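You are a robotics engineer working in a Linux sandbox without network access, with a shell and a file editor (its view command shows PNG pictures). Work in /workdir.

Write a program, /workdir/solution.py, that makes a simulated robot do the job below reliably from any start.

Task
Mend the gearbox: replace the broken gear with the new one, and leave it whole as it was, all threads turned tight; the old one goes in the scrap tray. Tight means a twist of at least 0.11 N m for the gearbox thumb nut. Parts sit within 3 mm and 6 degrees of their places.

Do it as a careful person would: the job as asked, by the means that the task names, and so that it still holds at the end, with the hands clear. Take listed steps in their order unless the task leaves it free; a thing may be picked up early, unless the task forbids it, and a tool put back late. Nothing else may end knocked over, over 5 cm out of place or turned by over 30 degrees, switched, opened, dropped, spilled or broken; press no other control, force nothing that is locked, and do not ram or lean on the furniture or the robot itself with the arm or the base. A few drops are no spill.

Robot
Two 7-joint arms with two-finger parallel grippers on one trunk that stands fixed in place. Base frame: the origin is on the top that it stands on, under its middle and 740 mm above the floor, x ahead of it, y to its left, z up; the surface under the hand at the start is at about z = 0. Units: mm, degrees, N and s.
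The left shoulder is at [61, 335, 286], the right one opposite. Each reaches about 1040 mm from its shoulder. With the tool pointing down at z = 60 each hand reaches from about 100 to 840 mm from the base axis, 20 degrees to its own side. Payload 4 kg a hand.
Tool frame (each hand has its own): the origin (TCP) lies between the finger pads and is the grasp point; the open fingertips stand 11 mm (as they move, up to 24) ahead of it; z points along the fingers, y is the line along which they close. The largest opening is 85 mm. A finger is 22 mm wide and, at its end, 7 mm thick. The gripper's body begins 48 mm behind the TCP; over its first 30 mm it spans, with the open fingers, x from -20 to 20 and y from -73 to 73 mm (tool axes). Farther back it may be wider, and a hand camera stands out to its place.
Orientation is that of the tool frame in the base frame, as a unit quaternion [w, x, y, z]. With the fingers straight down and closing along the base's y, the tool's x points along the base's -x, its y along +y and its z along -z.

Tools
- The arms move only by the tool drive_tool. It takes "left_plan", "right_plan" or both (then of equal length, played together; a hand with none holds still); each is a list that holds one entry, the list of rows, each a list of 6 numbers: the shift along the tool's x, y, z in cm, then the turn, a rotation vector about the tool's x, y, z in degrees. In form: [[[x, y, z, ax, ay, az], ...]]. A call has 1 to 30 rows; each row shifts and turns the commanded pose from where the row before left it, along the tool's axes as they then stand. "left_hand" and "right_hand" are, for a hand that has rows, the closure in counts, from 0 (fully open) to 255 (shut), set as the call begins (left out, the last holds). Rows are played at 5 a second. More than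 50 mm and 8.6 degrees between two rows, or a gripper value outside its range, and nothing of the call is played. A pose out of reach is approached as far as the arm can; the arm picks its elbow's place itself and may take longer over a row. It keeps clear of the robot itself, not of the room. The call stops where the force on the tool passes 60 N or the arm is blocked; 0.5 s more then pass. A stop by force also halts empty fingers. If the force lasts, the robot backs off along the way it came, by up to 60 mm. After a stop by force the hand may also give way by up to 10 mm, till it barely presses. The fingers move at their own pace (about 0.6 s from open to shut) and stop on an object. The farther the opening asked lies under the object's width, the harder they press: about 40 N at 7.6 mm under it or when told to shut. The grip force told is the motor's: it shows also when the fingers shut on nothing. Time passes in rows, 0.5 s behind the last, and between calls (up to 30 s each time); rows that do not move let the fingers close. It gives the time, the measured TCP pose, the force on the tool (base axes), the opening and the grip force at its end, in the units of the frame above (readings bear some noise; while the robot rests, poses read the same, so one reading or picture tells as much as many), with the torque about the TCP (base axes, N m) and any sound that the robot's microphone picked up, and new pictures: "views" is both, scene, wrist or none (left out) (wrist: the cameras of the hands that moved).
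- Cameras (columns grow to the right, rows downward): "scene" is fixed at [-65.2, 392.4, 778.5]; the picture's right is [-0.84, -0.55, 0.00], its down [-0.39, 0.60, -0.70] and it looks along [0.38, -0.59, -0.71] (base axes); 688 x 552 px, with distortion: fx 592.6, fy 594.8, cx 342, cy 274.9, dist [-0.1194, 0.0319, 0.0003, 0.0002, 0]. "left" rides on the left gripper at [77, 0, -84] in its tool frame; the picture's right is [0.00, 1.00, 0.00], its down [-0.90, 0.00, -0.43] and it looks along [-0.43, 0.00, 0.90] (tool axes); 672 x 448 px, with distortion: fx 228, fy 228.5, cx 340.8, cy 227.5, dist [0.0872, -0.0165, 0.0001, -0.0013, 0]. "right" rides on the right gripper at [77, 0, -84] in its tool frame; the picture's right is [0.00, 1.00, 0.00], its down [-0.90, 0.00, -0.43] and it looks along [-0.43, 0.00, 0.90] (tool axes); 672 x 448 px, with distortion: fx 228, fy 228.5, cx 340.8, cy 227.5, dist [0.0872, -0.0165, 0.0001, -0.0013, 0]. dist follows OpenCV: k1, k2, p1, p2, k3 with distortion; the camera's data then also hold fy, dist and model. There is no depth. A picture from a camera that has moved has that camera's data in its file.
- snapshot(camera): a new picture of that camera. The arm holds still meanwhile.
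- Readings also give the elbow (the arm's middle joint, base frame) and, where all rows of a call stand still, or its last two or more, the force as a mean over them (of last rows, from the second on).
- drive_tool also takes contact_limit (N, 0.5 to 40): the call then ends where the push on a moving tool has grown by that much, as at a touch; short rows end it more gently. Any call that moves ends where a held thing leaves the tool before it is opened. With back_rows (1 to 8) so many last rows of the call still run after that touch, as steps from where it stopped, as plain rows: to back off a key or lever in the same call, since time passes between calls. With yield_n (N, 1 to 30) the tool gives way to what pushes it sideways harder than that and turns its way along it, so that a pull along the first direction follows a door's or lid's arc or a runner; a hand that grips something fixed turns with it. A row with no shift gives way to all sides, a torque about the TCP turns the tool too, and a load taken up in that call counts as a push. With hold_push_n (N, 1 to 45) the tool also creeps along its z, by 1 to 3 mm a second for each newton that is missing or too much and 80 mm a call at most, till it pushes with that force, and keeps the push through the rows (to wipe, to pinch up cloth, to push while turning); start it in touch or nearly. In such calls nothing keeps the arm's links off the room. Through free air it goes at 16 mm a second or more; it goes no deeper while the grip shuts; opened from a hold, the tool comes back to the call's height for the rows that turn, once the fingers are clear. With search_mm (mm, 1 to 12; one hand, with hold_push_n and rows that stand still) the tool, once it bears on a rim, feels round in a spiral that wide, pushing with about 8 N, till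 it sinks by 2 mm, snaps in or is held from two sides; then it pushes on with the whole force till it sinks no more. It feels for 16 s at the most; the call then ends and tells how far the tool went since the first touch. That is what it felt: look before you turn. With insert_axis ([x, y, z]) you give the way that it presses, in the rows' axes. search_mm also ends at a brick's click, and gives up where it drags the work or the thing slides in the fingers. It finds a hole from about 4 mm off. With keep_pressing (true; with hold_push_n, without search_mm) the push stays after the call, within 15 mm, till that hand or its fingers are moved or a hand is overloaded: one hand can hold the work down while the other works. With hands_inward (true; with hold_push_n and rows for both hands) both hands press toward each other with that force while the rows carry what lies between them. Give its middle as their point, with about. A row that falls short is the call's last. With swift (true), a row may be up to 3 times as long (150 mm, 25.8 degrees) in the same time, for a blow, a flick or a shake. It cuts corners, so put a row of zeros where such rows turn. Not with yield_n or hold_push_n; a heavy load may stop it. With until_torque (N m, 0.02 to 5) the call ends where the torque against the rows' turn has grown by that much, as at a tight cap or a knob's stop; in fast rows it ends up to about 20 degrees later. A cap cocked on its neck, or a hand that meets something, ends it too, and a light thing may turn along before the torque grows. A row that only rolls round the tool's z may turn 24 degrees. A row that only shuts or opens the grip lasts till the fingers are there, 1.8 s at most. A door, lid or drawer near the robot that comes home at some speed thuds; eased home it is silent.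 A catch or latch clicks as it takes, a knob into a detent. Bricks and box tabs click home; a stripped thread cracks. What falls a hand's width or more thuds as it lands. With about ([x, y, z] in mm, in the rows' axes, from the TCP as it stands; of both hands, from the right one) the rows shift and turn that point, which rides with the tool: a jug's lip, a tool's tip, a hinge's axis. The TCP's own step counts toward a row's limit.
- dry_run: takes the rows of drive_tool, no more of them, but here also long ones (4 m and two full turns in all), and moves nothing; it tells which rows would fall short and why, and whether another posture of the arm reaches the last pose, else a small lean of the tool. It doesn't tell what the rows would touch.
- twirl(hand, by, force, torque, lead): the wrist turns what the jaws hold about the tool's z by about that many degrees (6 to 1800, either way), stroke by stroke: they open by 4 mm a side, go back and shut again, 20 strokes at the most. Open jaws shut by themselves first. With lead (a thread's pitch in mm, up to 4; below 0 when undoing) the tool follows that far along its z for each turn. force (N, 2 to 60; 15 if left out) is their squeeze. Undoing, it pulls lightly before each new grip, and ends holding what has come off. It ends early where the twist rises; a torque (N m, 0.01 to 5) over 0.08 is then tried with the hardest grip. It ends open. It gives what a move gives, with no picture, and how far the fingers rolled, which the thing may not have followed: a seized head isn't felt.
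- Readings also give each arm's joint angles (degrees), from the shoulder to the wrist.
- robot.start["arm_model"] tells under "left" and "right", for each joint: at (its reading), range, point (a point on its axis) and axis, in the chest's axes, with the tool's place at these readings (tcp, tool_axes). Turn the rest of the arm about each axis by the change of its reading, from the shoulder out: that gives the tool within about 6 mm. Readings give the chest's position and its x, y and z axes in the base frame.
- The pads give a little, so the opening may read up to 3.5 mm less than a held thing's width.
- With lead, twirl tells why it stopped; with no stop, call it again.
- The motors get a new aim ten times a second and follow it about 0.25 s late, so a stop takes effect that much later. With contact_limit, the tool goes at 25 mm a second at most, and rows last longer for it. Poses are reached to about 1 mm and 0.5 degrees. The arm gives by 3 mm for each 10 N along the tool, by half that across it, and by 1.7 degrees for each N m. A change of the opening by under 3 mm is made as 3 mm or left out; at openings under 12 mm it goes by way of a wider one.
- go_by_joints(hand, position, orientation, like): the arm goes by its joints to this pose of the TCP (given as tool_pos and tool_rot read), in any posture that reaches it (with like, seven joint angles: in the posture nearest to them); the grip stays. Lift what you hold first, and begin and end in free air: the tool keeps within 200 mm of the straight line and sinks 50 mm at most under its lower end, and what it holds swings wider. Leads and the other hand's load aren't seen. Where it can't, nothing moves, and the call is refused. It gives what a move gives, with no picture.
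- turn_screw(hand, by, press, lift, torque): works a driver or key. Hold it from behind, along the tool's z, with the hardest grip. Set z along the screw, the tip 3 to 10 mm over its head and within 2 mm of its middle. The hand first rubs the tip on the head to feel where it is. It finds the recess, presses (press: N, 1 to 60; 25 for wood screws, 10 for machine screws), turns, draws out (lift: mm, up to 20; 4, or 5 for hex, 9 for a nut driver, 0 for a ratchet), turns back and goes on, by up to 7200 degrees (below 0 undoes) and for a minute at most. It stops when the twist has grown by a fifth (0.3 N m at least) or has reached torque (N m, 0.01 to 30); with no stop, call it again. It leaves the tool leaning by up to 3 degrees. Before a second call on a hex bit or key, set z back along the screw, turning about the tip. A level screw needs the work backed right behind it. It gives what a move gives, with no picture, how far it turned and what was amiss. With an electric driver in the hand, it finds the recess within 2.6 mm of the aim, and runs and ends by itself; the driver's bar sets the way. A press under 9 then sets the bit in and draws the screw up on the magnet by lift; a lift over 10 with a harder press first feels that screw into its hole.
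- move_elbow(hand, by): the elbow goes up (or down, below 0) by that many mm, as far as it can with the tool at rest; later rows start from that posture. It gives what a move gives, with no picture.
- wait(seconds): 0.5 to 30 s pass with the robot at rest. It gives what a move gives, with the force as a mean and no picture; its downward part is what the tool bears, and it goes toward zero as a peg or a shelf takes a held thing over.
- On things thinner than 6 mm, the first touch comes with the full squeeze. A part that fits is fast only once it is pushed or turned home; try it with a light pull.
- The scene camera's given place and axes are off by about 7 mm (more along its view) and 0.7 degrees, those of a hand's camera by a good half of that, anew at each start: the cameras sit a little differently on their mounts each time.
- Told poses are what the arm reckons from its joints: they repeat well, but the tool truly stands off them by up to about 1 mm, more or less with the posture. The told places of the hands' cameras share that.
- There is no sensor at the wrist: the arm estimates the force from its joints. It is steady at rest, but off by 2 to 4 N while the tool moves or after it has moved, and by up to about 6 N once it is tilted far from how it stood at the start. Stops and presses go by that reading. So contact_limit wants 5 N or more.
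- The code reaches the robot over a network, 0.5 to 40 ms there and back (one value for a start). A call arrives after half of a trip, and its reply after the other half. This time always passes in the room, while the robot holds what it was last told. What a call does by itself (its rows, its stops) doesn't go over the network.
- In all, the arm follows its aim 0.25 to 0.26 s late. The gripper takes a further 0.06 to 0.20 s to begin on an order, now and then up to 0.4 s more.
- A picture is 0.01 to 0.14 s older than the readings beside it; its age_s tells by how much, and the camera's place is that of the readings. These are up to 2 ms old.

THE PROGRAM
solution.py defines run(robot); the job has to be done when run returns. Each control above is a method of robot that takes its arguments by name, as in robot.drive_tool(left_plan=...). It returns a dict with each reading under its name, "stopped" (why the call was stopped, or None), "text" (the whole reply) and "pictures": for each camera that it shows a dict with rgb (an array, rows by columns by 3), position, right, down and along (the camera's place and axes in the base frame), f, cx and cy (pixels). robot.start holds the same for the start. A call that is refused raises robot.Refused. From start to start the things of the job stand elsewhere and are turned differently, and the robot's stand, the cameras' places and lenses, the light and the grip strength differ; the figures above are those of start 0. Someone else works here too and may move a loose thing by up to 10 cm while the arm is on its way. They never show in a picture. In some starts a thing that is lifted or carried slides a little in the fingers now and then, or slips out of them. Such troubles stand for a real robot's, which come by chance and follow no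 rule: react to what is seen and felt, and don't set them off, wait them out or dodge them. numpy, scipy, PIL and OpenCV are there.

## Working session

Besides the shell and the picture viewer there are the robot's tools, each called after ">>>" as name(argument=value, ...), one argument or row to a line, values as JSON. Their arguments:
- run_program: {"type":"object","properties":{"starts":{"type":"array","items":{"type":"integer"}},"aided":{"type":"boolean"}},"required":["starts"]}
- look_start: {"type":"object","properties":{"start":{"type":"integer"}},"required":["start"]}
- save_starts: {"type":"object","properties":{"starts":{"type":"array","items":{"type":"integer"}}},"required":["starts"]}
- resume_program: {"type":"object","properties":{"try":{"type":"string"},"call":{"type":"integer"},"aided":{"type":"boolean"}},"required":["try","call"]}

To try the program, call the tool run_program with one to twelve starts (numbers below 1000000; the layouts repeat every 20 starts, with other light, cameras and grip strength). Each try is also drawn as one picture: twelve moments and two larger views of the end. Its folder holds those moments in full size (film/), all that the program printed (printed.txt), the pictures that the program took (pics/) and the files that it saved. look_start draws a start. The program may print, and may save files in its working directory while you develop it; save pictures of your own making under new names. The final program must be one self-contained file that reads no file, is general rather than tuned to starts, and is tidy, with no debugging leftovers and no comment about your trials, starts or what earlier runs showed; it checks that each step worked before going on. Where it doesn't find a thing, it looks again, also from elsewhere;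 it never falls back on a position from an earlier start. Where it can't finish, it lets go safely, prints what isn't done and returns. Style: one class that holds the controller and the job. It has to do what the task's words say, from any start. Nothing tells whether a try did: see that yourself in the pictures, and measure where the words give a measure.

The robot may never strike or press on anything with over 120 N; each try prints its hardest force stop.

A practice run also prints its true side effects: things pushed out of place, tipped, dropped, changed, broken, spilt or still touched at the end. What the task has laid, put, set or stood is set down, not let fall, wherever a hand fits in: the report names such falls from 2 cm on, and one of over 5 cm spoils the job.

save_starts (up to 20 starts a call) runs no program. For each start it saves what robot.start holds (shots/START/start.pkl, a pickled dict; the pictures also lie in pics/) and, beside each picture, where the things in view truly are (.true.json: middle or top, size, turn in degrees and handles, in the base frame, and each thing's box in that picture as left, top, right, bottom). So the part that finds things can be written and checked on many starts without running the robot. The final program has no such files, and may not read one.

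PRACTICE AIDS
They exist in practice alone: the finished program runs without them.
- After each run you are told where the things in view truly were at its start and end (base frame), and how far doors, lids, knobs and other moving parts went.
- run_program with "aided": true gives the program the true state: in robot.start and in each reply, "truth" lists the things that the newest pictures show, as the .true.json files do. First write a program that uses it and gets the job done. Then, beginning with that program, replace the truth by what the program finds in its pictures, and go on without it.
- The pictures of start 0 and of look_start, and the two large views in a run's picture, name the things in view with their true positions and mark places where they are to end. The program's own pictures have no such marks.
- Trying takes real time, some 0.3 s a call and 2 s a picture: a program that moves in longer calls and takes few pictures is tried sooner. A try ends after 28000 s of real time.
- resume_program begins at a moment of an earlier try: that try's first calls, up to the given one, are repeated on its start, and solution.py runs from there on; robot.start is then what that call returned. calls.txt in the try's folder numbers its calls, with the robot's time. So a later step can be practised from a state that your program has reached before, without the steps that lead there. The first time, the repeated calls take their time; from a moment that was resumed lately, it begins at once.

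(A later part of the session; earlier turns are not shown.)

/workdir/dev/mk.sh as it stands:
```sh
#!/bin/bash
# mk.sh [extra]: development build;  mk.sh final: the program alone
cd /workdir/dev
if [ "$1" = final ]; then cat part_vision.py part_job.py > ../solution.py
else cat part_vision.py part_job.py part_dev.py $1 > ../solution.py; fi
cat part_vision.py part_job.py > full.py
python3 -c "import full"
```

```bash
cd /workdir; sed -n 420,900p dev/part_job.py; cat dev/part_dev.py; cat dev/x0.py
```

```text
        for hand in SIDE:
            self.use(hand)
            views += self.measure_gearbox()
        self.places.update({name: self.seat(name) for name in fitted})
        for name in ("new gear", "scrap tray"):
            if name not in self.places:
                self.find(name)
        self.clutter = clutter_heights(views, self.heights(clutter=False))

    def measure_gearbox(self):
        """Calibrate the camera in use on the gearbox; returns the views that it took."""
        views, box = [], self.boxes[self.hand]
        for shift in (0, 25):
            for roll, z, ahead in ((310, 140, -20), (220, 140, -30), (220, 120, 40),
                                   (130, 140, -20), (40, 140, -30)):
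                rot = pointing(self.bearing(box[0]) + roll + shift)
                self.travel((box[0] + ahead * rot[:, 0] + UP * (z + shift), rot))
                views.append(self.look())
            self.mount_errors[self.hand][:] = 0
            score, self.boxes[self.hand] = calibrate(views[-5:], box)
            if score > PARTS["top plate"].sure:
                return views
        raise LookupError("the gearbox cannot be measured")

    # ------------------------------------------------------------ taking and setting down

    def load(self):
        """Points of the held part (tool frame)."""
        return placed(self.hold, PARTS[self.held].edges[:, :3]) if self.held else np.zeros((0, 3))

    def mark_released(self):
        self.places[self.held] = compose(self.measured(), self.hold)
        self.held = None

    def release(self, opening):
        if self.held:
            self.mark_released()
        self.drive([STILL], opening)

    def note_obstacle(self, points):
        """Remember that the lowest of some points (tool frame) may have met something."""
        points = placed(self.measured(), points)
        points = points[points[:, 2] < points[:, 2].min() + 8]
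        np.maximum.at(self.clutter, cells(points), points[:, 2])

    def grasps(self, name):
        """Tool poses from which a part can be taken as it lies, and its width between the pads.
        One that has tumbled is taken across its rim, so that leaning the tool turns it back up."""
        part, (place, rot) = PARTS[name], self.places[name]
        tilt, toward = tilt_of(rot), heading(rot[:, 2])
        if tilt < 55 or part.stretch:
            frame = turn(unit(np.cross(UP, rot[:, 2])) * tilt * (tilt > 4))
            yaws = heading(rot[:, 0]) + np.array([180, 0]) if part.stretch else self.yaws(place)
            rots = [frame @ pointing(yaw) for yaw in yaws]
            depth, width = part.hold, part.width
        else:
            ring = part.rings[part.rings[:, 1].argmax()]
            place = place + rot[:, 2] * ring[2:].mean()
            ways = self.yaws(place) if tilt > 170 else [toward]
            rots = [pointing(way + 180, LEAN[0]) for way in ways]
            rots += [pointing(toward + 180), pointing(toward)]
            depth, width = fingertip(2 * part.radius) - 11, 2 * part.radius
        floor = self.places[name][0][2] - resting(part, rot)
        fingers = np.vstack(hand_blocks(width))
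        tools = [(place - depth * r[:, 2] + aside * r[:, 0], r) for aside in (0, 5, -5) for r in rots]
        return [(p + UP * max(0, floor + 1.5 - placed((p, r), fingers)[:, 2].min()), r)
                for p, r in tools], width

    def close_on(self, name, width):
        """Shut the fingers on a part, which that centres between them."""
        self.drive([STILL], SHUT)
        part = PARTS[name]
        if abs(self.read("grip_width") - width) > 1 + 0.06 * width:
            self.doubtful.add(name)
            self.release(min(OPEN, width + 18))
            raise RuntimeError("the fingers did not close on it as they should")
        offset, rot = relative(self.measured(), self.places.pop(name))
        if part.stretch:
            rot = pointing(0 if rot[0, 0] < 0 else 180).T
        self.held, self.hold = name, (offset * [1, 0, 1], rot)

    def pick_up(self, name):
        part, pose = PARTS[name], self.places[name]
        tools, width = self.grasps(name)
        opening = min(OPEN, width + part.opening - part.width)
        tool = self.roomiest(tools, opening, name)
        near = compose(tool, (-30 * UP, LEVEL))
        self.travel(near, opening)
        blocked = self.touch(near, 5, 10) > 2
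        if not blocked:
            view = self.look()
            score, seen = fit([view], part, slide([view], part, pose, 4)[1], [2, 2, 0.1, 0.1, 0.1, 1])
            if score < 0.7 * part.sure or apart(seen[0], pose[0]) > 4:
                raise RuntimeError("it is no longer where it was")
            shift = (seen[0] - pose[0]) / 2
            self.places[name] = pose[0] + shift, pose[1]
            blocked = self.touch((tool[0] + shift, tool[1]), 4, 10) > 3
        if blocked:
            self.note_obstacle(hand_points(opening))
            self.doubtful.add(name)
            raise RuntimeError("something is in the fingers' way")
        self.settle()
        self.close_on(name, width)

    def take_off(self, name):
        """Take a part off its shaft or stud."""
        part, place = PARTS[name], self.places[name][0]
        yaw = yaw_of(self.seat(name)[1] @ pointing(0)) + 180 * (self.hand == "right")
        tool = place + UP * part.hold, pointing(self.bearing(place) + 60 if name in NUTS else yaw)
        self.travel(tool, part.opening)
        if self.touch(tool, 5, 10) > 3:
            self.doubtful.add(name)
            raise RuntimeError("something is in the fingers' way")
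        self.settle()
        if name in NUTS:
            self.unscrew()
            self.places[name] = compose(self.measured(), (UP * part.hold, pointing(0)))
        self.close_on(name, part.width)
        self.move(at_height(self.aim, self.aim[0][2] + 16), step=2)

    def fetch(self, name, *next_places):
        self.find(name, *next_places)
        if self.seated(name, 9):
            self.take_off(name)
        else:
            self.pick_up(name)

    def check_hold(self):
        """Look whether the held part has moved in the fingers, and if so note where it is now.
        One picture only tells how far it went across the line of sight: a little is put down to
        the closing fingers, which push it sideways, and more to its sliding down."""
        part, view = PARTS[self.held], self.look()
        place, rot = compose(view.tool, self.hold)
        x, y, z = view.tool[1].T
        across = unit(np.cross(y, place - camera(view)[0]))
        spun = rot if part.stretch else spin([view], part, (place, rot), 3)[1][1]
        guess = slide([view], part, (place, spun), 8, np.array([across, y / 6]))[1]
        score, seen = fit([view], part, guess, [2, 1, 2, 1, 3, 3], view.tool[1])
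        if score < 0.7 * part.sure:
            return False
        moved = (seen[0] - place) @ across
        if tilt_of(rot.T @ seen[1]) > 4:
            self.hold = relative(view.tool, seen)
            self.hold[0][1] = 0
        elif abs(moved) > 0.8:
            way = z if moved > 1.8 else x
            self.hold = relative(view.tool, (place + way * moved / (way @ across), rot))
        return True

    def held_lean(self):
        """The tool's lean at which the held part is upright."""
        axis = self.hold[1][:, 2]
        return np.degrees(np.arctan2(axis[0], -axis[2]))

    def carrying(self, place, yaw):
        """The tool pose that has the held part's middle at a place, as upright as can be."""
        rot = pointing(yaw, np.clip(self.held_lean(), *LEAN))
        return place - rot @ self.hold[0], rot

    def carrying_yaws(self, pose):
        """The yaws at which the held part may be put somewhere; only a long one has to line up."""
        if PARTS[self.held].stretch:
            return yaw_of(pose[1] @ self.hold[1].T) + np.array([0, 180])
        return self.yaws(pose[0])

    def set_down(self, spots):
        """Set the held part down by touch, at one of some poses on what it is to stand on."""
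        width = self.read("grip_width")
        opening = min(OPEN, width + 18)
        points = np.vstack([self.load(), *hand_blocks(width)])
        tools = [self.carrying(spot[0], yaw) for spot in spots for yaw in self.carrying_yaws(spot)]
        tool = self.roomiest([at_height(t, spots[0][0][2] - (points @ t[1][2]).min()) for t in tools],
                             opening)
        self.travel(tool)
        early = self.touch(at_height(tool, tool[0][2] - 12)) - 12
        if not -11 < early < 9:
            self.note_obstacle(self.load())
            self.check_hold()
            raise RuntimeError("it did not touch down where it should")
        if abs(self.held_lean()) > 12:
            self.doubtful.add(self.held)
        self.release(opening)

    def free_spots(self, name, taken):
        """Poses on the table with room round a part, near its seat and in both hands' reach; best first."""
        part = PARTS[name]
        room = ndimage.distance_transform_edt(~taken) * CELL - part.radius
        aloof = ndimage.distance_transform_edt(self.clutter < 40) * CELL
        merit = (np.minimum(room, 45) + 0.1 * np.minimum(aloof, 120)
                 - 0.06 * apart(TABLE, self.seat(name)[0])
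                 - 1000 * ~(self.reaches("left", TABLE) & self.reaches("right", TABLE)))
        if name == self.held and self.held_lean() > 40:
            merit -= 0.2 * abs(apart(TABLE, self.foot(self.hand)) - LEANING_REACH)
        found = []
        for angle in range(-60, 91, 30) if part.stretch else [0]:
            rot = self.boxes[self.hand][1] @ turn(UP * angle)
            tightest = np.min([ndimage.shift(room, rot[:2, 0] * d / CELL, order=0)
                               for d in np.linspace(-1.1, 1.1, 9) * part.stretch], 0)
            total = merit + 2 * np.minimum(tightest, 20) - abs(angle) / 30
            for _ in range(8):
                cell = np.unravel_index(total.argmax(), total.shape)
                found.append((total[cell], (TABLE[cell], rot)))
                total[apart(TABLE, TABLE[cell]) < 40] = -np.inf
        return [pose for _, pose in sorted(found, key=lambda result: -result[0])[:8]]

    def park(self):
        """Set the held part down on the table, keeping room for the top plate while that is on."""
        taken = (self.heights() > 0) | (apart(TABLE, [0, 0]) < 110)
        if self.held != "top plate" and self.seated("top plate", 9):
            plate = self.free_spots("top plate", taken)[0]
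            taken |= footprint(placed(plate, PARTS["top plate"].edges[:, :3])) > 0
        self.set_down(self.free_spots(self.held, taken))

    # ------------------------------------------------------------ nuts and handwheel

    def stroke(self, way, advance, axis=0.0):
        """Rows that let the fingers act, then turn by three quarters (way 1 tightens) and advance.
        axis is where the nut is along the tool's x."""
        x, y, _ = np.round((LEVEL - turn(UP * way * 23))[:, 0] * axis / 10, 2).tolist()
        return [STILL] * 3 + [[x, y, way * 0.01 * (i < advance * 10), 0, 0, way * 23] for i in range(12)]

    def held_by_thread(self):
        """Pull lightly on the gripped nut. If it stays where it is, ease off again."""
        z = self.measured()[0][2]
        pull = round((z + 3.5 - self.aim[0][2]) / 10, 2)
        self.drive([[0, 0, -pull, 0, 0, 0], STILL])
        if self.measured()[0][2] > z + 1.7:
            return False
        self.drive([[0, 0, pull, 0, 0, 0]])
        return True

    def unscrew(self):
        """Undo the nut between the open fingers; it ends up in them."""
        for _ in range(16):
            self.drive(self.stroke(-1, 0.8), SHUT)
            if not self.held_by_thread():
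                return
            self.drive(self.stroke(1, 0), 32)
        self.release(32)
        raise RuntimeError("it does not come off its stud")

    def twist(self):
        """Turn the nut on with the hardest grip and tell the torque that this takes. The reading
        drifts as the arm moves, so it is compared with the one just after letting go."""
        drops = []
        for _ in range(10):
            self.drive([STILL] * 3 + [[0, 0, 0, 0, 0, 6]] * 2, SHUT)
            wound = self.read("wrist_torque")[2]
            self.drive([STILL], 32)
            drops.append(wound - self.read("wrist_torque")[2])
        self.drive([[0, 0, 0, 0, 0, -20]] * 6)
        return np.mean(drops)

    def screw_on(self, name):
        """Run down and tighten the held nut, which rests on its stud."""
        home, axis = self.seat(name)[0] + UP * (PARTS[name].hold + 0.3), self.hold[0][0]
        self.drive([[0, 0, 0.1, 0, 0, 0]] + self.stroke(1, 0.8, axis), 17)
        if not self.held_by_thread():
            self.drive([STILL], SHUT)
            self.doubtful.add(name)
            raise RuntimeError("the thread did not take")
        self.mark_released()
        self.places[name] = self.seat(name)
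        self.drive(self.stroke(-1, 0, axis), 32)
        self.move((home + UP * 3.5, pointing(yaw_of(self.aim[1]))))
        self.settle()
        for strokes in range(2, 15):
            self.drive(self.stroke(1, np.clip(self.aim[0][2] - home[2], 0, 0.8)), 17)
            self.drive(self.stroke(-1, 0), 32)
            twist = self.twist() if strokes >= 9 else 0
            if twist > TIGHT:
                print(f"{name}: tight at {twist:.2f} N m")
                return
        raise RuntimeError("it does not get tight")

    def press_home(self, name):
        """Push the handwheel onto its shaft with the shut fingers till it snaps in."""
        tool = self.seat(name)[0] + UP * (6 + fingertip(SHUT)), self.aim[1]
        self.travel(tool, SHUT)
        self.touch(at_height(tool, tool[0][2] - 6))
        for force in (25, 45):
            self.drive([STILL] * 10, hold_push_n=force)
        self.drive([[0, 0, -3.5, 0, 0, 0]])
        self.aim = at_height(self.aim, self.measured()[0][2])
        if "snap" not in self.heard:
            raise RuntimeError("it did not snap in")

    # ------------------------------------------------------------ the job

    def strip(self, name):
        self.fetch(name)
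        self.park()
        self.find(name)

    def scrap(self, name):
        tray = self.find("scrap tray")
        self.fetch(name, tray[0])
        if abs(self.held_lean()) > 12:
            raise RuntimeError("it has to be stood up first")
        self.set_down([at_height(tray, 4)])
        tray = self.find("scrap tray")
        if radial(PARTS["scrap tray"], relative(tray, self.find(name))[0]) > 25:
            raise RuntimeError("it is not in the tray")

    def mount(self, name):
        self.fetch(name, self.seat(name)[0])
        part, place = PARTS[name], self.seat(name)[0]
        yaw = self.bearing(place) - 24 if name in NUTS else self.carrying_yaws(self.seat(name))[0]
        self.demand_straight_hold()
        self.travel(self.carrying(place, yaw))
        if not self.check_hold():
            self.doubtful.add(name)
            raise RuntimeError("it does not hang in the fingers as it should")
        self.demand_straight_hold()
        tool = self.carrying(place, yaw)
        self.move(at_height(tool, self.aim[0][2]))
        self.settle()
        self.heard = ""
        self.insert(tool, 7.5 if name in NUTS else 4)
        if name in NUTS:
            self.screw_on(name)
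        self.release(part.opening)
        if name == "handwheel":
            self.press_home(name)
        self.find(name)
        if not self.seated(name, 4.5):
            raise RuntimeError("it does not sit in its place")

    def demand_straight_hold(self):
        """A nut has to hang straight and well between the pads; other parts nearly upright."""
        lean, aside = abs(self.held_lean()), abs(self.hold[0][0])
        if lean > 12 or self.held in NUTS and (lean > 4 or aside > 6):
            raise RuntimeError("it has to be set down and taken anew")

    def insert(self, tool, slack):
        """Lower the held part onto its shaft or stud, feeling for the way where it catches."""
        below = at_height(tool, tool[0][2] - 4)
        if self.touch(below) < slack + 4:
            return
        self.drive([STILL] * 3, hold_push_n=8, search_mm=5)
        if self.touch(at_height(self.aim, below[0][2])) < slack + 4:
            return
        if "gear" in self.held:
            self.drive([[0, 0, 0, 0, 0, a] for a in [2] * 3 + [-2] * 6 + [2] * 3], hold_push_n=5)
            self.aim = at_height(self.aim, self.measured()[0][2])
            if self.touch(at_height(self.aim, below[0][2])) < slack + 4:
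                return
        self.doubtful.add(self.held)
        raise RuntimeError("it does not go down into its place")

    def persist(self, step, name):
        """Try a step till it works; what a failed try leaves in the hand is set down first."""
        self.hands = ["right", "left"]
        for _ in range(10):
            try:
                if self.held:
                    self.park()
                return step(name)
            except self.troubles as trouble:
                print(f"{name}: {trouble}")
        raise RuntimeError(f"too many tries with the {name}")

    def withdraw(self):
        """Set down whatever is still held, right here if need be, and take the hand away."""
        try:
            if self.held:
                self.park()
        except self.troubles:
            if self.held:
                self.touch(at_height(self.aim, 0))
        self.release(min(OPEN, self.read("grip_width") + 18))
        self.retire()

    def mend(self):
        covers = ["handwheel", *NUTS, "top plate", "yellow gear"]
        steps = ([(self.strip, name) for name in covers] + [(self.scrap, "broken gear")]
                 + [(self.mount, name) for name in ["new gear", *reversed(covers)]])
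        try:
            self.survey()
            while steps:
                self.persist(*steps[0])
                steps.pop(0)
            print("The gearbox is mended and the broken gear is in the scrap tray.")
        except (LookupError, *self.troubles) as trouble:
            print(f"Stopped, as {trouble}. Not done:",
                  ", ".join(f"{step.__name__} {name}" for step, name in steps))
        try:
            self.withdraw()
        except self.troubles as trouble:
            print(f"The hand is not clear, as {trouble}.")


def run(robot):
    GearboxMender(robot).mend()


# ================================================================ development only
import pickle, time, traceback, os
np.set_printoptions(precision=1, suppress=True, linewidth=220)
_LOG = open("log.txt", "w", buffering=1)
_TN = {'handwheel':'red handwheel','near nut':'gearbox thumb nut','far nut':'gearbox thumb nut','top plate':'green top plate','yellow gear':'yellow gear','broken gear':'broken gear','new gear':'new gear','scrap tray':'scrap tray'}
_print = print
def log(*a): _print(*a, file=_LOG)
def print(*a): _print('[%.0f]' % _M.reply.get('time', 0), *a); log('PRINT', *a)
def _fp(p): return None if p is None else '%s h%.1f t%.0f' % (p[0], heading(p[1][:, 0]), tilt_of(p[1]))
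class _Proxy:
    def __init__(s, r): s.r = r; s.start = r.start; s.Refused = r.Refused; s.n = 0; s.k = 0; s.truth = []
    def __getattr__(s, name):
        def call(**k):
            s.n += 1
            try: res = getattr(s.r, name)(**k)
            except Exception as e: log('#%d' % s.n, name, 'REFUSED', e); raise
            m = _M; h = m.hand
            if name == 'snapshot':
                s.k += 1; s.truth = [t for t in res.get('truth') or [] if 'centre' in t]
                pic = dict(res['pictures'][h]); pic['rgb'] = cv2.imencode('.png', pic['rgb'])[1]
                pickle.dump({'pic': pic, 'truth': s.truth, 'pose': m.measured(), 'hand': h, 'w': m.read('grip_width'), 'err': m.mount_errors[h].copy(), 'white': m.whites.get(h), 'places': dict(m.places), 'box': m.boxes.get(h), 'held': m.held, 'hold': m.hold}, open('v_%03d.pkl' % s.k, 'wb'))
                log('#%d' % s.n, 'snap', s.k)
            elif name == 'dry_run':
                if 'every row' not in res['text']: log('#%d' % s.n, 'dry', res['text'][:200])
            else:
                R = Rotation.from_quat(np.roll(res[h + '_tool_rot'], -1)).as_matrix()
                rows = k.get(h + '_plan', [[]])[0]
                if traceback.extract_stack()[-3].name == 'twist': return res
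                log('#%d %.1f' % (s.n, res['time']), traceback.extract_stack()[-3].name[:6], h[0], len(rows), np.array(res[h + '_tool_pos']), 'y%.1f t%.0f' % ((yaw_of(R) + 180) % 360 - 180, 180 - tilt_of(R)), 'F', np.array(res[h + '_ft_force']), 'w', res[h + '_grip_width'], 'el%.0f' % res[h + '_elbow'][2], {a: b for a, b in k.items() if 'plan' not in a and name == 'drive_tool'} or '', (res['stopped'] or '')[:90].replace('stopped in ', '').replace('the force on the tool changed by as much as was asked', 'CONTACT'), *[l for l in res['text'].split('\n') if l.startswith('heard') or 'short' in l])
            return res
        return call
def _truth(name, near):
    c = [t for t in _M.robot.truth if t['name'] == _TN[name]]
    if not c: return ''
    t = min(c, key=lambda t: apart(t['centre'], near)); return 'TRUE %s y%s t%s' % (t['centre'], t['yaw'], t['tilt'])
def _wrap(name, show):
    f = getattr(GearboxMender, name)
    def g(s, *a, **k):
        t0 = time.process_time(); r = f(s, *a, **k); log('   >', name, show(s, a, r), 'cpu %.1f' % (time.process_time() - t0)); return r
    g.__name__ = name; setattr(GearboxMender, name, g)
_wrap('inspect', lambda s, a, r: '%s %s %s' % (a[0], _fp(r), _truth(a[0], r[0] if r else a[1])))
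_wrap('spot', lambda s, a, r: '%s %.2f %s' % (a[1], r[0], _fp(r[1])))
_wrap('check_hold', lambda s, a, r: '%s %s %s lean %.1f at %s %s' % (s.held, r, s.hold[0], s.held_lean(), compose(s.measured(), s.hold)[0], _truth(s.held, s.aim[0])))
_wrap('twist', lambda s, a, r: '%.3f' % r)
_wrap('free_spots', lambda s, a, r: '%s %s' % (a[0], _fp(r[0])))
_wrap('measure_gearbox', lambda s, a, r: '%s %s %s' % (_fp(s.boxes[s.hand]), s.mount_errors[s.hand], _truth('top plate', [0, 0])))
_fit = fit
def fit(views, part, pose, *a, **k):
    r = _fit(views, part, pose, *a, **k); who = traceback.extract_stack()[-2].name
    if who != 'locate': log('     fit', who, '%.2f' % r[0], _fp(r[1]))
    return r
_persist = GearboxMender.persist
def _p(s, step, name):
    log('=====', step.__name__, name, 'call', s.robot.n)
    pickle.dump({k: v for k, v in s.__dict__.items() if k not in ('robot', 'troubles', 'reply')}, open('state_%s_%s.pkl' % (step.__name__, name.replace(' ', '_')), 'wb'))
    return _persist(s, step, name)
GearboxMender.persist = _p
def run(robot):
    global _M
    _M = GearboxMender(_Proxy(robot))
    try: _dev(_M)
    except Exception: print(traceback.format_exc())
def _dev(m): m.mend()

def _load(m, path):
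    m.__dict__.update(pickle.load(open(path, 'rb')))
    m.aim = m.measured()
```

```bash
cd /workdir; dev/mk.sh; ls runs | tail -15
```

```text
024_start6
025_start6
026_start6
027_start21
027_start23
027_start24
027_start25
027_start27
027_start28
027_start30
027_start31
027_start32
027_start33
027_start34
027_start35
```

>>> run_program(
  starts=[34,55,44,51,43,53,42,49],
  aided=true,
)

```text
start 34: the program ran to its end; ended at 848 s after 504 calls; force stops 0; side effects: none; picture: runs/028_start34/film.png
truly, at the start (base frame, mm): steel pinion middle [388.0, -62.0, 49.0], turned -90.0 degrees; new gear middle [233.0, 44.0, 18.0], turned -32.0 degrees; yellow gear middle [388.0, -138.0, 40.0], turned -90.0 degrees; green top plate middle [388.0, -100.0, 55.0], turned -90.0 degrees; gearbox thumb nut middle [388.0, -11.0, 66.0], turned -90.0 degrees; gearbox thumb nut middle [388.0, -189.0, 66.0], turned -90.0 degrees; red handwheel middle [388.0, -62.0, 74.0], turned -90.0 degrees; broken gear middle [388.0, -100.0, 40.0], turned -90.0 degrees; scrap tray top [232.0, -186.0, 4.0], turned -55.0 degrees; leaflet middle [602.0, -101.0, 133.0], turned -83.0 degrees; brass pole middle [478.0, 199.0, 47.0], turned -90.0 degrees; white horse middle [353.0, 239.0, 22.0], turned -87.0 degrees; white horse middle [408.0, 244.0, 22.0], turned -97.0 degrees; brass pole middle [478.0, 237.0, 47.0], turned -90.0 degrees; white horse middle [295.0, 265.0, 22.0], turned -95.0 degrees; brass pole middle [478.0, 275.0, 47.0], turned -90.0 degrees
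truly, at the end (base frame, mm): steel pinion middle [388.0, -62.0, 49.0], turned -90.0 degrees; new gear middle [388.0, -100.0, 40.0], turned -32.0 degrees; yellow gear middle [388.0, -138.0, 40.0], turned -90.0 degrees; green top plate middle [388.0, -100.0, 55.0], turned -90.0 degrees; gearbox thumb nut middle [388.0, -11.0, 66.0], turned -66.0 degrees; gearbox thumb nut middle [388.0, -189.0, 66.0], turned -55.0 degrees; red handwheel middle [388.0, -62.0, 74.0], turned -90.0 degrees; broken gear middle [231.0, -186.0, 22.0], turned -90.0 degrees; scrap tray top [232.0, -187.0, 4.0], turned -55.0 degrees; leaflet middle [627.0, 490.0, 133.0], turned -90.0 degrees; brass pole middle [478.0, 313.0, 47.0], turned -90.0 degrees; white horse middle [403.0, 344.0, 22.0], turned -86.0 degrees; brass pole middle [478.0, 275.0, 47.0], turned -90.0 degrees; white horse middle [348.0, 339.0, 22.0], turned -81.0 degrees; brass pole middle [478.0, 237.0, 47.0], turned -90.0 degrees; pole block middle [478.0, 275.0, 7.0], turned -90.0 degrees
[650] far nut: tight at 0.23 N m
[802] near nut: tight at 0.19 N m
[840] The gearbox is mended and the broken gear is in the scrap tray.

start 55: the program ran to its end; ended at 854 s after 502 calls; force stops 0; side effects: none; picture: runs/028_start55/film.png
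truly, at the start (base frame, mm): new gear middle [280.0, -174.0, 18.0], turned 67.0 degrees; yellow gear middle [388.0, -138.0, 40.0], turned -90.0 degrees; green top plate middle [388.0, -100.0, 55.0], turned -90.0 degrees; gearbox thumb nut middle [388.0, -11.0, 66.0], turned -90.0 degrees; gearbox thumb nut middle [388.0, -189.0, 66.0], turned -90.0 degrees; red handwheel middle [388.0, -62.0, 74.0], turned -90.0 degrees; broken gear middle [388.0, -100.0, 40.0], turned -90.0 degrees; scrap tray top [275.0, -314.0, 4.0], turned -71.0 degrees; leaflet middle [586.0, -136.0, 133.0], turned -83.0 degrees; brass pole middle [478.0, 199.0, 47.0], turned -90.0 degrees; brass pole middle [478.0, 237.0, 47.0], turned -90.0 degrees; brass pole middle [478.0, 275.0, 47.0], turned -90.0 degrees; white horse middle [408.0, 245.0, 22.0], turned -97.0 degrees; scrap tray middle [275.0, -314.0, 12.0], turned -71.0 degrees; pole block middle [478.0, 275.0, 7.0], turned -90.0 degrees; brass pole middle [478.0, 313.0, 47.0], turned -90.0 degrees
truly, at the end (base frame, mm): steel pinion middle [388.0, -62.0, 49.0], turned -90.0 degrees; new gear middle [388.0, -100.0, 40.0], turned 67.0 degrees; yellow gear middle [388.0, -138.0, 40.0], turned -90.0 degrees; green top plate middle [388.0, -100.0, 55.0], turned -90.0 degrees; gearbox thumb nut middle [388.0, -11.0, 66.0], turned -68.0 degrees; gearbox thumb nut middle [388.0, -189.0, 66.0], turned -102.0 degrees; red handwheel middle [388.0, -62.0, 74.0], turned -85.0 degrees; broken gear middle [274.0, -315.0, 22.0], turned -90.0 degrees; scrap tray top [275.0, -314.0, 4.0], turned -71.0 degrees; leaflet middle [627.0, 490.0, 133.0], turned -90.0 degrees; brass pole middle [478.0, 351.0, 47.0], turned -90.0 degrees; brass pole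 middle [478.0, 313.0, 47.0], turned -90.0 degrees; white horse middle [403.0, 345.0, 22.0], turned -86.0 degrees; brass pole middle [478.0, 275.0, 47.0], turned -90.0 degrees; brass pole middle [478.0, 237.0, 47.0], turned -90.0 degrees; pole block middle [478.0, 275.0, 7.0], turned -90.0 degrees
[652] far nut: tight at 0.25 N m
[808] near nut: tight at 0.22 N m
[846] The gearbox is mended and the broken gear is in the scrap tray.

start 44: the program ran to its end; ended at 856 s after 525 calls; force stops 0; side effects: none; picture: runs/028_start44/film.png
truly, at the start (base frame, mm): steel pinion middle [388.0, -12.0, 49.0], turned -90.0 degrees; new gear middle [280.0, 198.0, 18.0], turned 179.0 degrees; yellow gear middle [388.0, -88.0, 40.0], turned -90.0 degrees; green top plate middle [388.0, -50.0, 55.0], turned -90.0 degrees; gearbox thumb nut middle [388.0, 39.0, 66.0], turned -90.0 degrees; gearbox thumb nut middle [388.0, -139.0, 66.0], turned -90.0 degrees; red handwheel middle [388.0, -12.0, 74.0], turned -90.0 degrees; broken gear middle [388.0, -50.0, 40.0], turned -90.0 degrees; scrap tray top [187.0, -115.0, 4.0], turned -98.0 degrees; leaflet middle [583.0, -64.0, 133.0], turned -78.0 degrees; brass pole middle [478.0, 249.0, 47.0], turned -90.0 degrees; white horse middle [353.0, 289.0, 22.0], turned -87.0 degrees; brass pole middle [478.0, 287.0, 47.0], turned -90.0 degrees; white horse middle [408.0, 294.0, 22.0], turned -97.0 degrees; white horse middle [295.0, 315.0, 22.0], turned -95.0 degrees; brass pole middle [478.0, 325.0, 47.0], turned -90.0 degrees
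truly, at the end (base frame, mm): steel pinion middle [388.0, -12.0, 49.0], turned -88.0 degrees; new gear middle [388.0, -50.0, 40.0], turned 178.0 degrees; yellow gear middle [388.0, -88.0, 40.0], turned -90.0 degrees; green top plate middle [388.0, -50.0, 55.0], turned -90.0 degrees; gearbox thumb nut middle [388.0, 39.0, 66.0], turned -109.0 degrees; gearbox thumb nut middle [388.0, -139.0, 66.0], turned -97.0 degrees; red handwheel middle [388.0, -12.0, 74.0], turned -90.0 degrees; broken gear middle [188.0, -114.0, 22.0], turned -105.0 degrees; scrap tray top [187.0, -115.0, 4.0], turned -98.0 degrees; brass pole middle [478.0, 401.0, 47.0], turned -90.0 degrees; leaflet middle [627.0, 540.0, 133.0], turned -90.0 degrees; white horse middle [403.0, 394.0, 22.0], turned -86.0 degrees; white horse middle [348.0, 389.0, 22.0], turned -81.0 degrees; roundabout base middle [368.0, 540.0, 96.0], turned -90.0 degrees; pole block middle [478.0, 325.0, 7.0], turned -90.0 degrees; brass pole middle [478.0, 249.0, 47.0], turned -90.0 degrees
[486] far nut: it slipped out of the fingers
[656] far nut: tight at 0.21 N m
[810] near nut: tight at 0.28 N m
[848] The gearbox is mended and the broken gear is in the scrap tray.

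start 51: the program ran to its end; ended at 868 s after 514 calls; force stops 0; side effects: none; picture: runs/028_start51/film.png
truly, at the start (base frame, mm): steel pinion middle [288.0, 38.0, 49.0], turned -90.0 degrees; new gear middle [170.0, -26.0, 18.0], turned -112.0 degrees; yellow gear middle [288.0, -38.0, 40.0], turned -90.0 degrees; green top plate middle [288.0, 0.0, 55.0], turned -90.0 degrees; gearbox thumb nut middle [288.0, 89.0, 66.0], turned -90.0 degrees; gearbox thumb nut middle [288.0, -89.0, 66.0], turned -90.0 degrees; red handwheel middle [288.0, 38.0, 74.0], turned -90.0 degrees; broken gear middle [288.0, 0.0, 40.0], turned -90.0 degrees; leaflet middle [459.0, -119.0, 133.0], turned -94.0 degrees; brass pole middle [378.0, 299.0, 47.0], turned -90.0 degrees; brass pole middle [378.0, 337.0, 47.0], turned -90.0 degrees; brass pole middle [378.0, 375.0, 47.0], turned -90.0 degrees; white horse middle [308.0, 345.0, 22.0], turned -97.0 degrees; pole block middle [378.0, 375.0, 7.0], turned -90.0 degrees; brass pole middle [378.0, 413.0, 47.0], turned -90.0 degrees; white horse middle [253.0, 340.0, 22.0], turned -87.0 degrees
truly, at the end (base frame, mm): steel pinion middle [288.0, 38.0, 49.0], turned -85.0 degrees; new gear middle [288.0, 0.0, 40.0], turned -98.0 degrees; yellow gear middle [288.0, -38.0, 40.0], turned -94.0 degrees; green top plate middle [289.0, 0.0, 55.0], turned -90.0 degrees; gearbox thumb nut middle [288.0, 89.0, 66.0], turned -94.0 degrees; gearbox thumb nut middle [288.0, -89.0, 66.0], turned -96.0 degrees; red handwheel middle [288.0, 38.0, 74.0], turned -90.0 degrees; broken gear middle [218.0, -213.0, 22.0], turned -90.0 degrees; scrap tray top [217.0, -211.0, 4.0], turned -105.0 degrees; leaflet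 middle [527.0, 590.0, 133.0], turned -90.0 degrees; brass pole middle [378.0, 451.0, 47.0], turned -90.0 degrees; brass pole middle [378.0, 413.0, 47.0], turned -90.0 degrees; brass pole middle [378.0, 375.0, 47.0], turned -90.0 degrees; brass pole middle [378.0, 337.0, 47.0], turned -90.0 degrees; brass pole middle [378.0, 299.0, 47.0], turned -90.0 degrees; pole block middle [378.0, 375.0, 7.0], turned -90.0 degrees
[444] new gear: it is no longer where it was
[667] far nut: tight at 0.24 N m
[822] near nut: tight at 0.22 N m
[860] The gearbox is mended and the broken gear is in the scrap tray.

start 43: the program ran to its end; ended at 979 s after 589 calls; force stops 0; side effects: none; picture: runs/028_start43/film.png
truly, at the start (base frame, mm): new gear middle [112.0, 13.0, 18.0], turned 110.0 degrees; yellow gear middle [288.0, -38.0, 40.0], turned -90.0 degrees; green top plate middle [288.0, 0.0, 55.0], turned -90.0 degrees; gearbox thumb nut middle [288.0, 89.0, 66.0], turned -90.0 degrees; gearbox thumb nut middle [288.0, -89.0, 66.0], turned -90.0 degrees; red handwheel middle [288.0, 38.0, 74.0], turned -90.0 degrees; broken gear middle [288.0, 0.0, 40.0], turned -90.0 degrees; scrap tray top [190.0, -240.0, 4.0], turned 16.0 degrees; leaflet middle [518.0, -71.0, 133.0], turned -86.0 degrees; brass pole middle [378.0, 299.0, 47.0], turned -90.0 degrees; brass pole middle [378.0, 337.0, 47.0], turned -90.0 degrees; brass pole middle [378.0, 375.0, 47.0], turned -90.0 degrees; scrap tray middle [190.0, -240.0, 12.0], turned 16.0 degrees; white horse middle [308.0, 345.0, 22.0], turned -97.0 degrees; pole block middle [378.0, 375.0, 7.0], turned -90.0 degrees; brass pole middle [378.0, 413.0, 47.0], turned -90.0 degrees
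truly, at the end (base frame, mm): steel pinion middle [288.0, 38.0, 49.0], turned -90.0 degrees; new gear middle [288.0, 0.0, 40.0], turned 110.0 degrees; yellow gear middle [288.0, -39.0, 40.0], turned -78.0 degrees; green top plate middle [288.0, -1.0, 55.0], turned -90.0 degrees; gearbox thumb nut middle [288.0, 89.0, 66.0], turned -70.0 degrees; gearbox thumb nut middle [288.0, -89.0, 66.0], turned -59.0 degrees; red handwheel middle [288.0, 38.0, 74.0], turned -89.0 degrees; broken gear middle [191.0, -240.0, 22.0], turned -90.0 degrees; scrap tray top [190.0, -240.0, 4.0], turned 16.0 degrees; leaflet middle [527.0, 590.0, 133.0], turned -90.0 degrees; brass pole middle [378.0, 337.0, 47.0], turned -90.0 degrees; brass pole middle [378.0, 299.0, 47.0], turned -90.0 degrees; pole block middle [378.0, 375.0, 7.0], turned -90.0 degrees; white horse middle [308.0, 345.0, 22.0], turned -97.0 degrees; white horse middle [253.0, 340.0, 22.0], turned -87.0 degrees
[466] yellow gear: it is no longer where it was
[510] yellow gear: it does not go down into its place
[738] far nut: tight at 0.25 N m
[902] near nut: tight at 0.24 N m
[921] handwheel: the hand did not get where it should
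[922] handwheel: it slipped out of the fingers
[971] The gearbox is mended and the broken gear is in the scrap tray.

start 53: the program ran to its end; ended at 862 s after 503 calls; force stops 0; side effects: none; picture: runs/028_start53/film.png
truly, at the start (base frame, mm): steel pinion middle [338.0, 38.0, 49.0], turned -90.0 degrees; new gear middle [235.0, 100.0, 18.0], turned -13.0 degrees; yellow gear middle [338.0, -38.0, 40.0], turned -90.0 degrees; green top plate middle [338.0, 0.0, 55.0], turned -90.0 degrees; gearbox thumb nut middle [338.0, 89.0, 66.0], turned -90.0 degrees; gearbox thumb nut middle [338.0, -89.0, 66.0], turned -90.0 degrees; red handwheel middle [338.0, 38.0, 74.0], turned -90.0 degrees; broken gear middle [338.0, 0.0, 40.0], turned -90.0 degrees; scrap tray top [124.0, -157.0, 4.0], turned -104.0 degrees; leaflet middle [521.0, 42.0, 133.0], turned -97.0 degrees; brass pole middle [428.0, 299.0, 47.0], turned -90.0 degrees; brass pole middle [428.0, 337.0, 47.0], turned -90.0 degrees; white horse middle [358.0, 344.0, 22.0], turned -97.0 degrees; brass pole middle [428.0, 375.0, 47.0], turned -90.0 degrees; white horse middle [303.0, 340.0, 22.0], turned -87.0 degrees; pole block middle [428.0, 375.0, 7.0], turned -90.0 degrees
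truly, at the end (base frame, mm): steel pinion middle [338.0, 38.0, 49.0], turned -90.0 degrees; new gear middle [338.0, 0.0, 40.0], turned -13.0 degrees; yellow gear middle [338.0, -38.0, 40.0], turned -90.0 degrees; green top plate middle [338.0, 0.0, 55.0], turned -90.0 degrees; gearbox thumb nut middle [338.0, 89.0, 66.0], turned -73.0 degrees; gearbox thumb nut middle [338.0, -89.0, 66.0], turned -59.0 degrees; red handwheel middle [338.0, 38.0, 74.0], turned -90.0 degrees; broken gear middle [124.0, -156.0, 22.0], turned -90.0 degrees; scrap tray top [124.0, -157.0, 4.0], turned -104.0 degrees; brass pole middle [428.0, 451.0, 47.0], turned -90.0 degrees; brass pole middle [428.0, 413.0, 47.0], turned -90.0 degrees; leaflet middle [577.0, 590.0, 133.0], turned -90.0 degrees; brass pole middle [428.0, 375.0, 47.0], turned -90.0 degrees; brass pole middle [428.0, 337.0, 47.0], turned -90.0 degrees; white horse middle [353.0, 444.0, 22.0], turned -86.0 degrees; brass pole middle [428.0, 299.0, 47.0], turned -90.0 degrees
[655] far nut: tight at 0.20 N m
[815] near nut: tight at 0.28 N m
[854] The gearbox is mended and the broken gear is in the scrap tray.

start 42: the program ran to its end; ended at 847 s after 494 calls; force stops 0; side effects: none; picture: runs/028_start42/film.png
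truly, at the start (base frame, mm): new gear middle [208.0, 186.0, 18.0], turned -170.0 degrees; yellow gear middle [388.0, -88.0, 40.0], turned -90.0 degrees; green top plate middle [388.0, -50.0, 55.0], turned -90.0 degrees; gearbox thumb nut middle [388.0, 39.0, 66.0], turned -90.0 degrees; gearbox thumb nut middle [388.0, -139.0, 66.0], turned -90.0 degrees; red handwheel middle [388.0, -12.0, 74.0], turned -90.0 degrees; broken gear middle [388.0, -50.0, 40.0], turned -90.0 degrees; scrap tray top [207.0, -34.0, 4.0], turned 66.0 degrees; brass pole middle [478.0, 249.0, 47.0], turned -90.0 degrees; leaflet middle [600.0, -41.0, 133.0], turned -86.0 degrees; brass pole middle [478.0, 287.0, 47.0], turned -90.0 degrees; white horse middle [408.0, 294.0, 22.0], turned -97.0 degrees; brass pole middle [478.0, 325.0, 47.0], turned -90.0 degrees; white horse middle [353.0, 289.0, 22.0], turned -87.0 degrees; pole block middle [478.0, 325.0, 7.0], turned -90.0 degrees; brass pole middle [478.0, 363.0, 47.0], turned -90.0 degrees
truly, at the end (base frame, mm): new gear middle [388.0, -50.0, 40.0], turned -170.0 degrees; yellow gear middle [388.0, -88.0, 40.0], turned -96.0 degrees; green top plate middle [389.0, -51.0, 55.0], turned -90.0 degrees; gearbox thumb nut middle [388.0, 39.0, 66.0], turned -65.0 degrees; gearbox thumb nut middle [388.0, -139.0, 66.0], turned -115.0 degrees; red handwheel middle [388.0, -12.0, 74.0], turned -90.0 degrees; broken gear middle [207.0, -33.0, 22.0], turned -105.0 degrees; scrap tray top [207.0, -34.0, 4.0], turned 66.0 degrees; brass pole middle [478.0, 401.0, 47.0], turned -90.0 degrees; leaflet middle [627.0, 540.0, 133.0], turned -90.0 degrees; brass pole middle [478.0, 363.0, 47.0], turned -90.0 degrees; white horse middle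 [403.0, 394.0, 22.0], turned -86.0 degrees; brass pole middle [478.0, 325.0, 47.0], turned -90.0 degrees; white horse middle [348.0, 389.0, 22.0], turned -81.0 degrees; brass pole middle [478.0, 287.0, 47.0], turned -90.0 degrees; roundabout base middle [368.0, 540.0, 96.0], turned -90.0 degrees
[644] far nut: tight at 0.24 N m
[800] near nut: tight at 0.23 N m
[839] The gearbox is mended and the broken gear is in the scrap tray.

start 49: the program ran to its end; ended at 878 s after 504 calls; force stops 0; side effects: none; picture: runs/028_start49/film.png
truly, at the start (base frame, mm): new gear middle [296.0, 256.0, 18.0], turned -8.0 degrees; yellow gear middle [338.0, -38.0, 40.0], turned -90.0 degrees; green top plate middle [338.0, 0.0, 55.0], turned -90.0 degrees; gearbox thumb nut middle [338.0, 89.0, 66.0], turned -90.0 degrees; gearbox thumb nut middle [338.0, -89.0, 66.0], turned -90.0 degrees; red handwheel middle [338.0, 38.0, 74.0], turned -90.0 degrees; broken gear middle [338.0, 0.0, 40.0], turned -90.0 degrees; scrap tray top [224.0, -186.0, 4.0], turned -41.0 degrees; brass pole middle [428.0, 299.0, 47.0], turned -90.0 degrees; brass pole middle [428.0, 337.0, 47.0], turned -90.0 degrees; leaflet middle [530.0, 9.0, 133.0], turned -86.0 degrees; white horse middle [358.0, 344.0, 22.0], turned -97.0 degrees; brass pole middle [428.0, 375.0, 47.0], turned -90.0 degrees; white horse middle [303.0, 340.0, 22.0], turned -87.0 degrees; pole block middle [428.0, 375.0, 7.0], turned -90.0 degrees; brass pole middle [428.0, 413.0, 47.0], turned -90.0 degrees
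truly, at the end (base frame, mm): steel pinion middle [338.0, 38.0, 49.0], turned -91.0 degrees; new gear middle [338.0, 0.0, 40.0], turned -8.0 degrees; yellow gear middle [338.0, -38.0, 40.0], turned -90.0 degrees; green top plate middle [338.0, 0.0, 55.0], turned -90.0 degrees; gearbox thumb nut middle [338.0, 89.0, 66.0], turned -106.0 degrees; gearbox thumb nut middle [338.0, -89.0, 66.0], turned -51.0 degrees; red handwheel middle [338.0, 38.0, 74.0], turned -90.0 degrees; broken gear middle [225.0, -186.0, 22.0], turned -90.0 degrees; scrap tray top [224.0, -186.0, 4.0], turned -41.0 degrees; brass pole middle [428.0, 451.0, 47.0], turned -90.0 degrees; leaflet middle [577.0, 590.0, 133.0], turned -90.0 degrees; white horse middle [353.0, 444.0, 22.0], turned -86.0 degrees; pole block middle [428.0, 375.0, 7.0], turned -90.0 degrees; white horse middle [298.0, 440.0, 22.0], turned -81.0 degrees; roundabout base middle [318.0, 590.0, 96.0], turned -90.0 degrees
[668] far nut: tight at 0.23 N m
[829] near nut: tight at 0.22 N m
[870] The gearbox is mended and the broken gear is in the scrap tray.
```

```bash
cd /workdir/runs/028_start43; awk '/===== mount yellow/,/===== mount top/' log.txt | cut -c1-230 | grep -v free_spot | head -90
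```

```text
===== mount yellow gear call 281
#284 464.2 move r 14 [ 327.1 -269.8  125.7] y-89.9 t0 F [-0.3  0.1  1. ] w 85.1 el667 {'right_hand': 0} 
#285 snap 31
   > spot yellow gear 0.51 [ 327.  -270.5   17.9] h0.3 t0 cpu 0.1
   > inspect yellow gear [ 327.  -270.5   17.9] h0.3 t0 TRUE [327.0, -271.0, 18.0] y-89.0 t0 cpu 0.3
#288 465.7 move r 3 [ 327.3 -270.1   81.5] y-89.8 t0 F [0.8 1.3 1.5] w 33.6 el650 {'right_hand': 153} 
#289 466.4 touch r 1 [ 327.3 -270.2   81.3] y-89.8 t0 F [0.9 1.3 1.1] w 33.6 el650 {'contact_limit': 10} 
#290 snap 32
     fit pick_up 0.00 [ 332.1 -266.3   17.9] h0.3 t0
PRINT yellow gear: it is no longer where it was
#293 468.2 move r 3 [ 327.3 -269.8  125.6] y-89.8 t0 F [-0.9  0.6  0.5] w 84.8 el669 {'right_hand': 0} 
#294 snap 33
   > spot yellow gear 0.34 [ 297.7 -317.7   18. ] h0.1 t0 cpu 0.1
   > inspect yellow gear [ 297.7 -317.7   18. ] h0.1 t0 TRUE [296.0, -321.0, 18.0] y-83.0 t39 cpu 0.3
#297 469.7 move r 3 [ 298.5 -317.2  126. ] y-89.8 t0 F [-0.9  0.2 -0.9] w 84.8 el679 {'right_hand': 0} 
#298 snap 34
   > spot yellow gear 0.41 [ 297.8 -318.5   18. ] h3.1 t0 cpu 0.1
   > inspect yellow gear [ 297.8 -318.5   18. ] h3.1 t0 TRUE [296.0, -321.0, 18.0] y-83.0 t39 cpu 0.2
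#301 471.6 move r 3 [ 298.  -317.9   81.9] y-89.8 t0 F [-1.1 -1.   1.2] w 34.4 el661 {'right_hand': 153} 
#302 472.3 touch r 1 [ 298.1 -318.    82. ] y-89.8 t0 F [-1.2 -0.8  1.2] w 34.4 el661 {'contact_limit': 10} 
#303 snap 35
     fit pick_up 0.31 [ 297.5 -317.7   18. ] h3.0 t0
#304 474.5 touch r 8 [ 298.9 -317.6   52.2] y-89.8 t0 F [-1.2  0.   2.6] w 34.4 el647 {'contact_limit': 10} 
#305 476.2 settle r 6 [ 298.  -317.5   51.9] y-90.0 t0 F [-1.2  0.3  2.7] w 34.4 el648  
#306 477.4 close_ r 1 [ 298.  -317.5   52.2] y-90.0 t0 F [-1.7  0.3  3.9] w 16.0 el648 {'right_hand': 255} 
#308 479.3 move r 7 [ 297.7 -317.8  100.9] y-90.0 t0 F [-2.1 -1.3 -3.1] w 16.0 el670  
#309 483.0 move r 15 [289.1 -35.9 131.9] y-90.0 t0 F [ 0.2 -0.8 -0.2] w 16.0 el641  
#310 snap 36
     fit check_hold 0.26 [289.1 -40.   99.3] h33.4 t2
   > check_hold yellow gear True [-4.9  0.  34.2] lean -0.3 at [289.1 -41.   97.7] TRUE [289.0, -42.0, 99.0] y-88.0 t33 cpu 0.1
#311 483.8 move r 1 [288.5 -31.6 132.2] y-90.0 t1 F [-0.5 -0.7 -1.1] w 16.0 el640  
#312 485.6 settle r 6 [288.8 -32.  132.7] y-90.0 t0 F [-1.3 -1.8 -0.3] w 16.0 el640  
#313 488.3 touch r 21 [289.8 -34.8 106.9] y-90.2 t1 F [-0.3 -0.6 -0.6] w 16.0 el631 {'contact_limit': 7} row 11 (right hand): CONTACT; the
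#314 505.4 insert r 3 [289.  -44.3 101.5] y-91.6 t0 F [-1.4  1.1  8.5] w 15.7 el635 {'hold_push_n': 8, 'search_mm': 5} 
#315 506.5 touch r 11 [288.6 -44.3 101.1] y-91.8 t1 F [-0.2  0.3  0.3] w 15.7 el635 {'contact_limit': 7} row 3 (right hand): CONTACT; the 
#316 509.4 insert r 12 [288.1 -45.  101.3] y-91.6 t1 F [-0.5  0.8  1.1] w 15.7 el635 {'hold_push_n': 5} 
#317 510.4 touch r 11 [288.4 -45.1 101.1] y-91.6 t1 F [-1.6  0.5  2.7] w 15.7 el635 {'contact_limit': 7} row 3 (right hand): CONTACT; the 
PRINT yellow gear: it does not go down into its place
#320 512.0 move r 4 [288.7 -45.4 132.5] y-91.6 t1 F [-0.3 -1.  -1.1] w 15.7 el648  
#321 514.9 move r 12 [ 328.3 -266.1  101.8] y-90.4 t1 F [-1.5  0.7 -0.2] w 15.7 el663  
#322 519.3 touch r 21 [ 328.7 -266.4   53. ] y-89.9 t1 F [0.2 0.  1.4] w 15.7 el642 {'contact_limit': 7} row 20 (right hand): CONTACT; the
#323 520.2 releas r 1 [ 328.6 -266.4   52.9] y-89.9 t1 F [ 0.9 -0.2  0.7] w 33.9 el642 {'right_hand': 154} 
#326 521.3 move r 2 [ 329.  -266.5   74. ] y-89.9 t1 F [-0.9  0.6 -0.2] w 33.9 el652  
#327 527.8 move r 30 [ 327.4 -272.4   79.6] y52.0 t1 F [-1.2 -0.3  1.5] w 85.1 el677 {'right_hand': 0} 
#328 528.5 move r 1 [ 327.9 -272.5   79.7] y45.0 t1 F [ 0.4 -0.4  0.7] w 85.1 el676 {'right_hand': 0} 
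#329 snap 37
#332 532.6 move r 17 [ 327.6 -272.9   80.3] y164.9 t0 F [-0.5 -1.   1. ] w 85.1 el677 {'right_hand': 0} 
#333 snap 38
#336 536.3 move r 15 [ 327.5 -273.3   79.8] y-90.0 t1 F [-1.6 -0.3  1.2] w 85.1 el658 {'right_hand': 0} 
#337 snap 39
   > spot yellow gear 0.55 [ 328.5 -269.8   17.9] h11.7 t0 cpu 4.9
   > inspect yellow gear [ 328.5 -269.8   17.9] h11.7 t0 TRUE [328.0, -270.0, 18.0] y-78.0 t0 cpu 5.3
#340 542.3 move r 1 [ 327.5 -271.2   80.7] y-90.3 t0 F [-1.8  0.   1.4] w 34.4 el657 {'right_hand': 153} 
#341 543.0 touch r 1 [ 327.6 -271.2   80.8] y-90.3 t0 F [-1.7  0.1  1.5] w 34.4 el657 {'contact_limit': 10} 
#342 snap 40
     fit pick_up 0.45 [ 328.7 -269.2   17.9] h11.8 t0
#343 545.2 touch r 8 [ 327.4 -271.1   50.4] y-90.3 t0 F [-2.5 -0.6  2.1] w 34.4 el643 {'contact_limit': 10} 
#344 546.9 settle r 6 [ 327.9 -271.3   51.1] y-90.2 t1 F [-1.4  1.   0.6] w 34.4 el644  
#345 547.6 move r 1 [ 328.7 -269.2   51. ] y-90.2 t1 F [-1.3  0.8  1.5] w 34.4 el644  
#346 548.7 close_ r 1 [ 328.6 -269.    50.9] y-90.2 t0 F [-1.6  1.6  1.9] w 15.7 el644 {'right_hand': 255} 
#348 550.7 move r 7 [ 328.6 -268.7   99. ] y-90.2 t1 F [-0.4  0.3 -1.6] w 15.7 el665  
#349 553.6 move r 12 [288.6 -35.6 128.7] y-90.2 t1 F [-1.5 -0.9  0.1] w 15.7 el646  
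#350 snap 41
     fit check_hold 0.37 [288.4 -35.   96.3] h11.7 t0
   > check_hold yellow gear True [-0.2  0.  33. ] lean -0.5 at [288.6 -36.3  95.7] TRUE [288.0, -37.0, 96.0] y-78.0 t0 cpu 0.1
#351 554.5 move r 1 [288.4 -35.7 128.9] y-90.2 t1 F [-1.1 -0.9 -0.1] w 15.7 el646  
#352 556.2 settle r 6 [288.6 -36.1 129. ] y-90.2 t1 F [ 0.  -0.3 -0.4] w 15.7 el646  
#353 556.9 move r 1 [288.9 -36.6 130.8] y-90.2 t1 F [-0.3 -1.2 -1.2] w 15.7 el647  
#354 561.8 touch r 21 [288.5 -37.1  72.2] y-90.2 t1 F [-1.4  0.1  3.3] w 15.7 el623 {'contact_limit': 7} row 21 (right hand): CONTACT; the
#355 562.7 releas r 1 [288.5 -37.1  72.2] y-90.2 t1 F [-1.3  0.4  3. ] w 33.9 el623 {'right_hand': 153} 
#358 563.7 move r 2 [288.  -36.3 105.2] y-90.2 t1 F [-1.2  0.4  0.2] w 33.9 el638  
#359 564.8 move r 3 [288.6 -37.8 125.6] y-90.2 t1 F [-0.5 -1.1  0.4] w 85.1 el647 {'right_hand': 0} 
#360 snap 42
     fit inspect 0.42 [288.5 -37.2  41.1] h100.5 t0
   > inspect yellow gear [288.4 -37.3  40. ] h89.7 t0 TRUE [288.0, -39.0, 40.0] y-78.0 t0 cpu 0.2
===== mount top plate call 360
```

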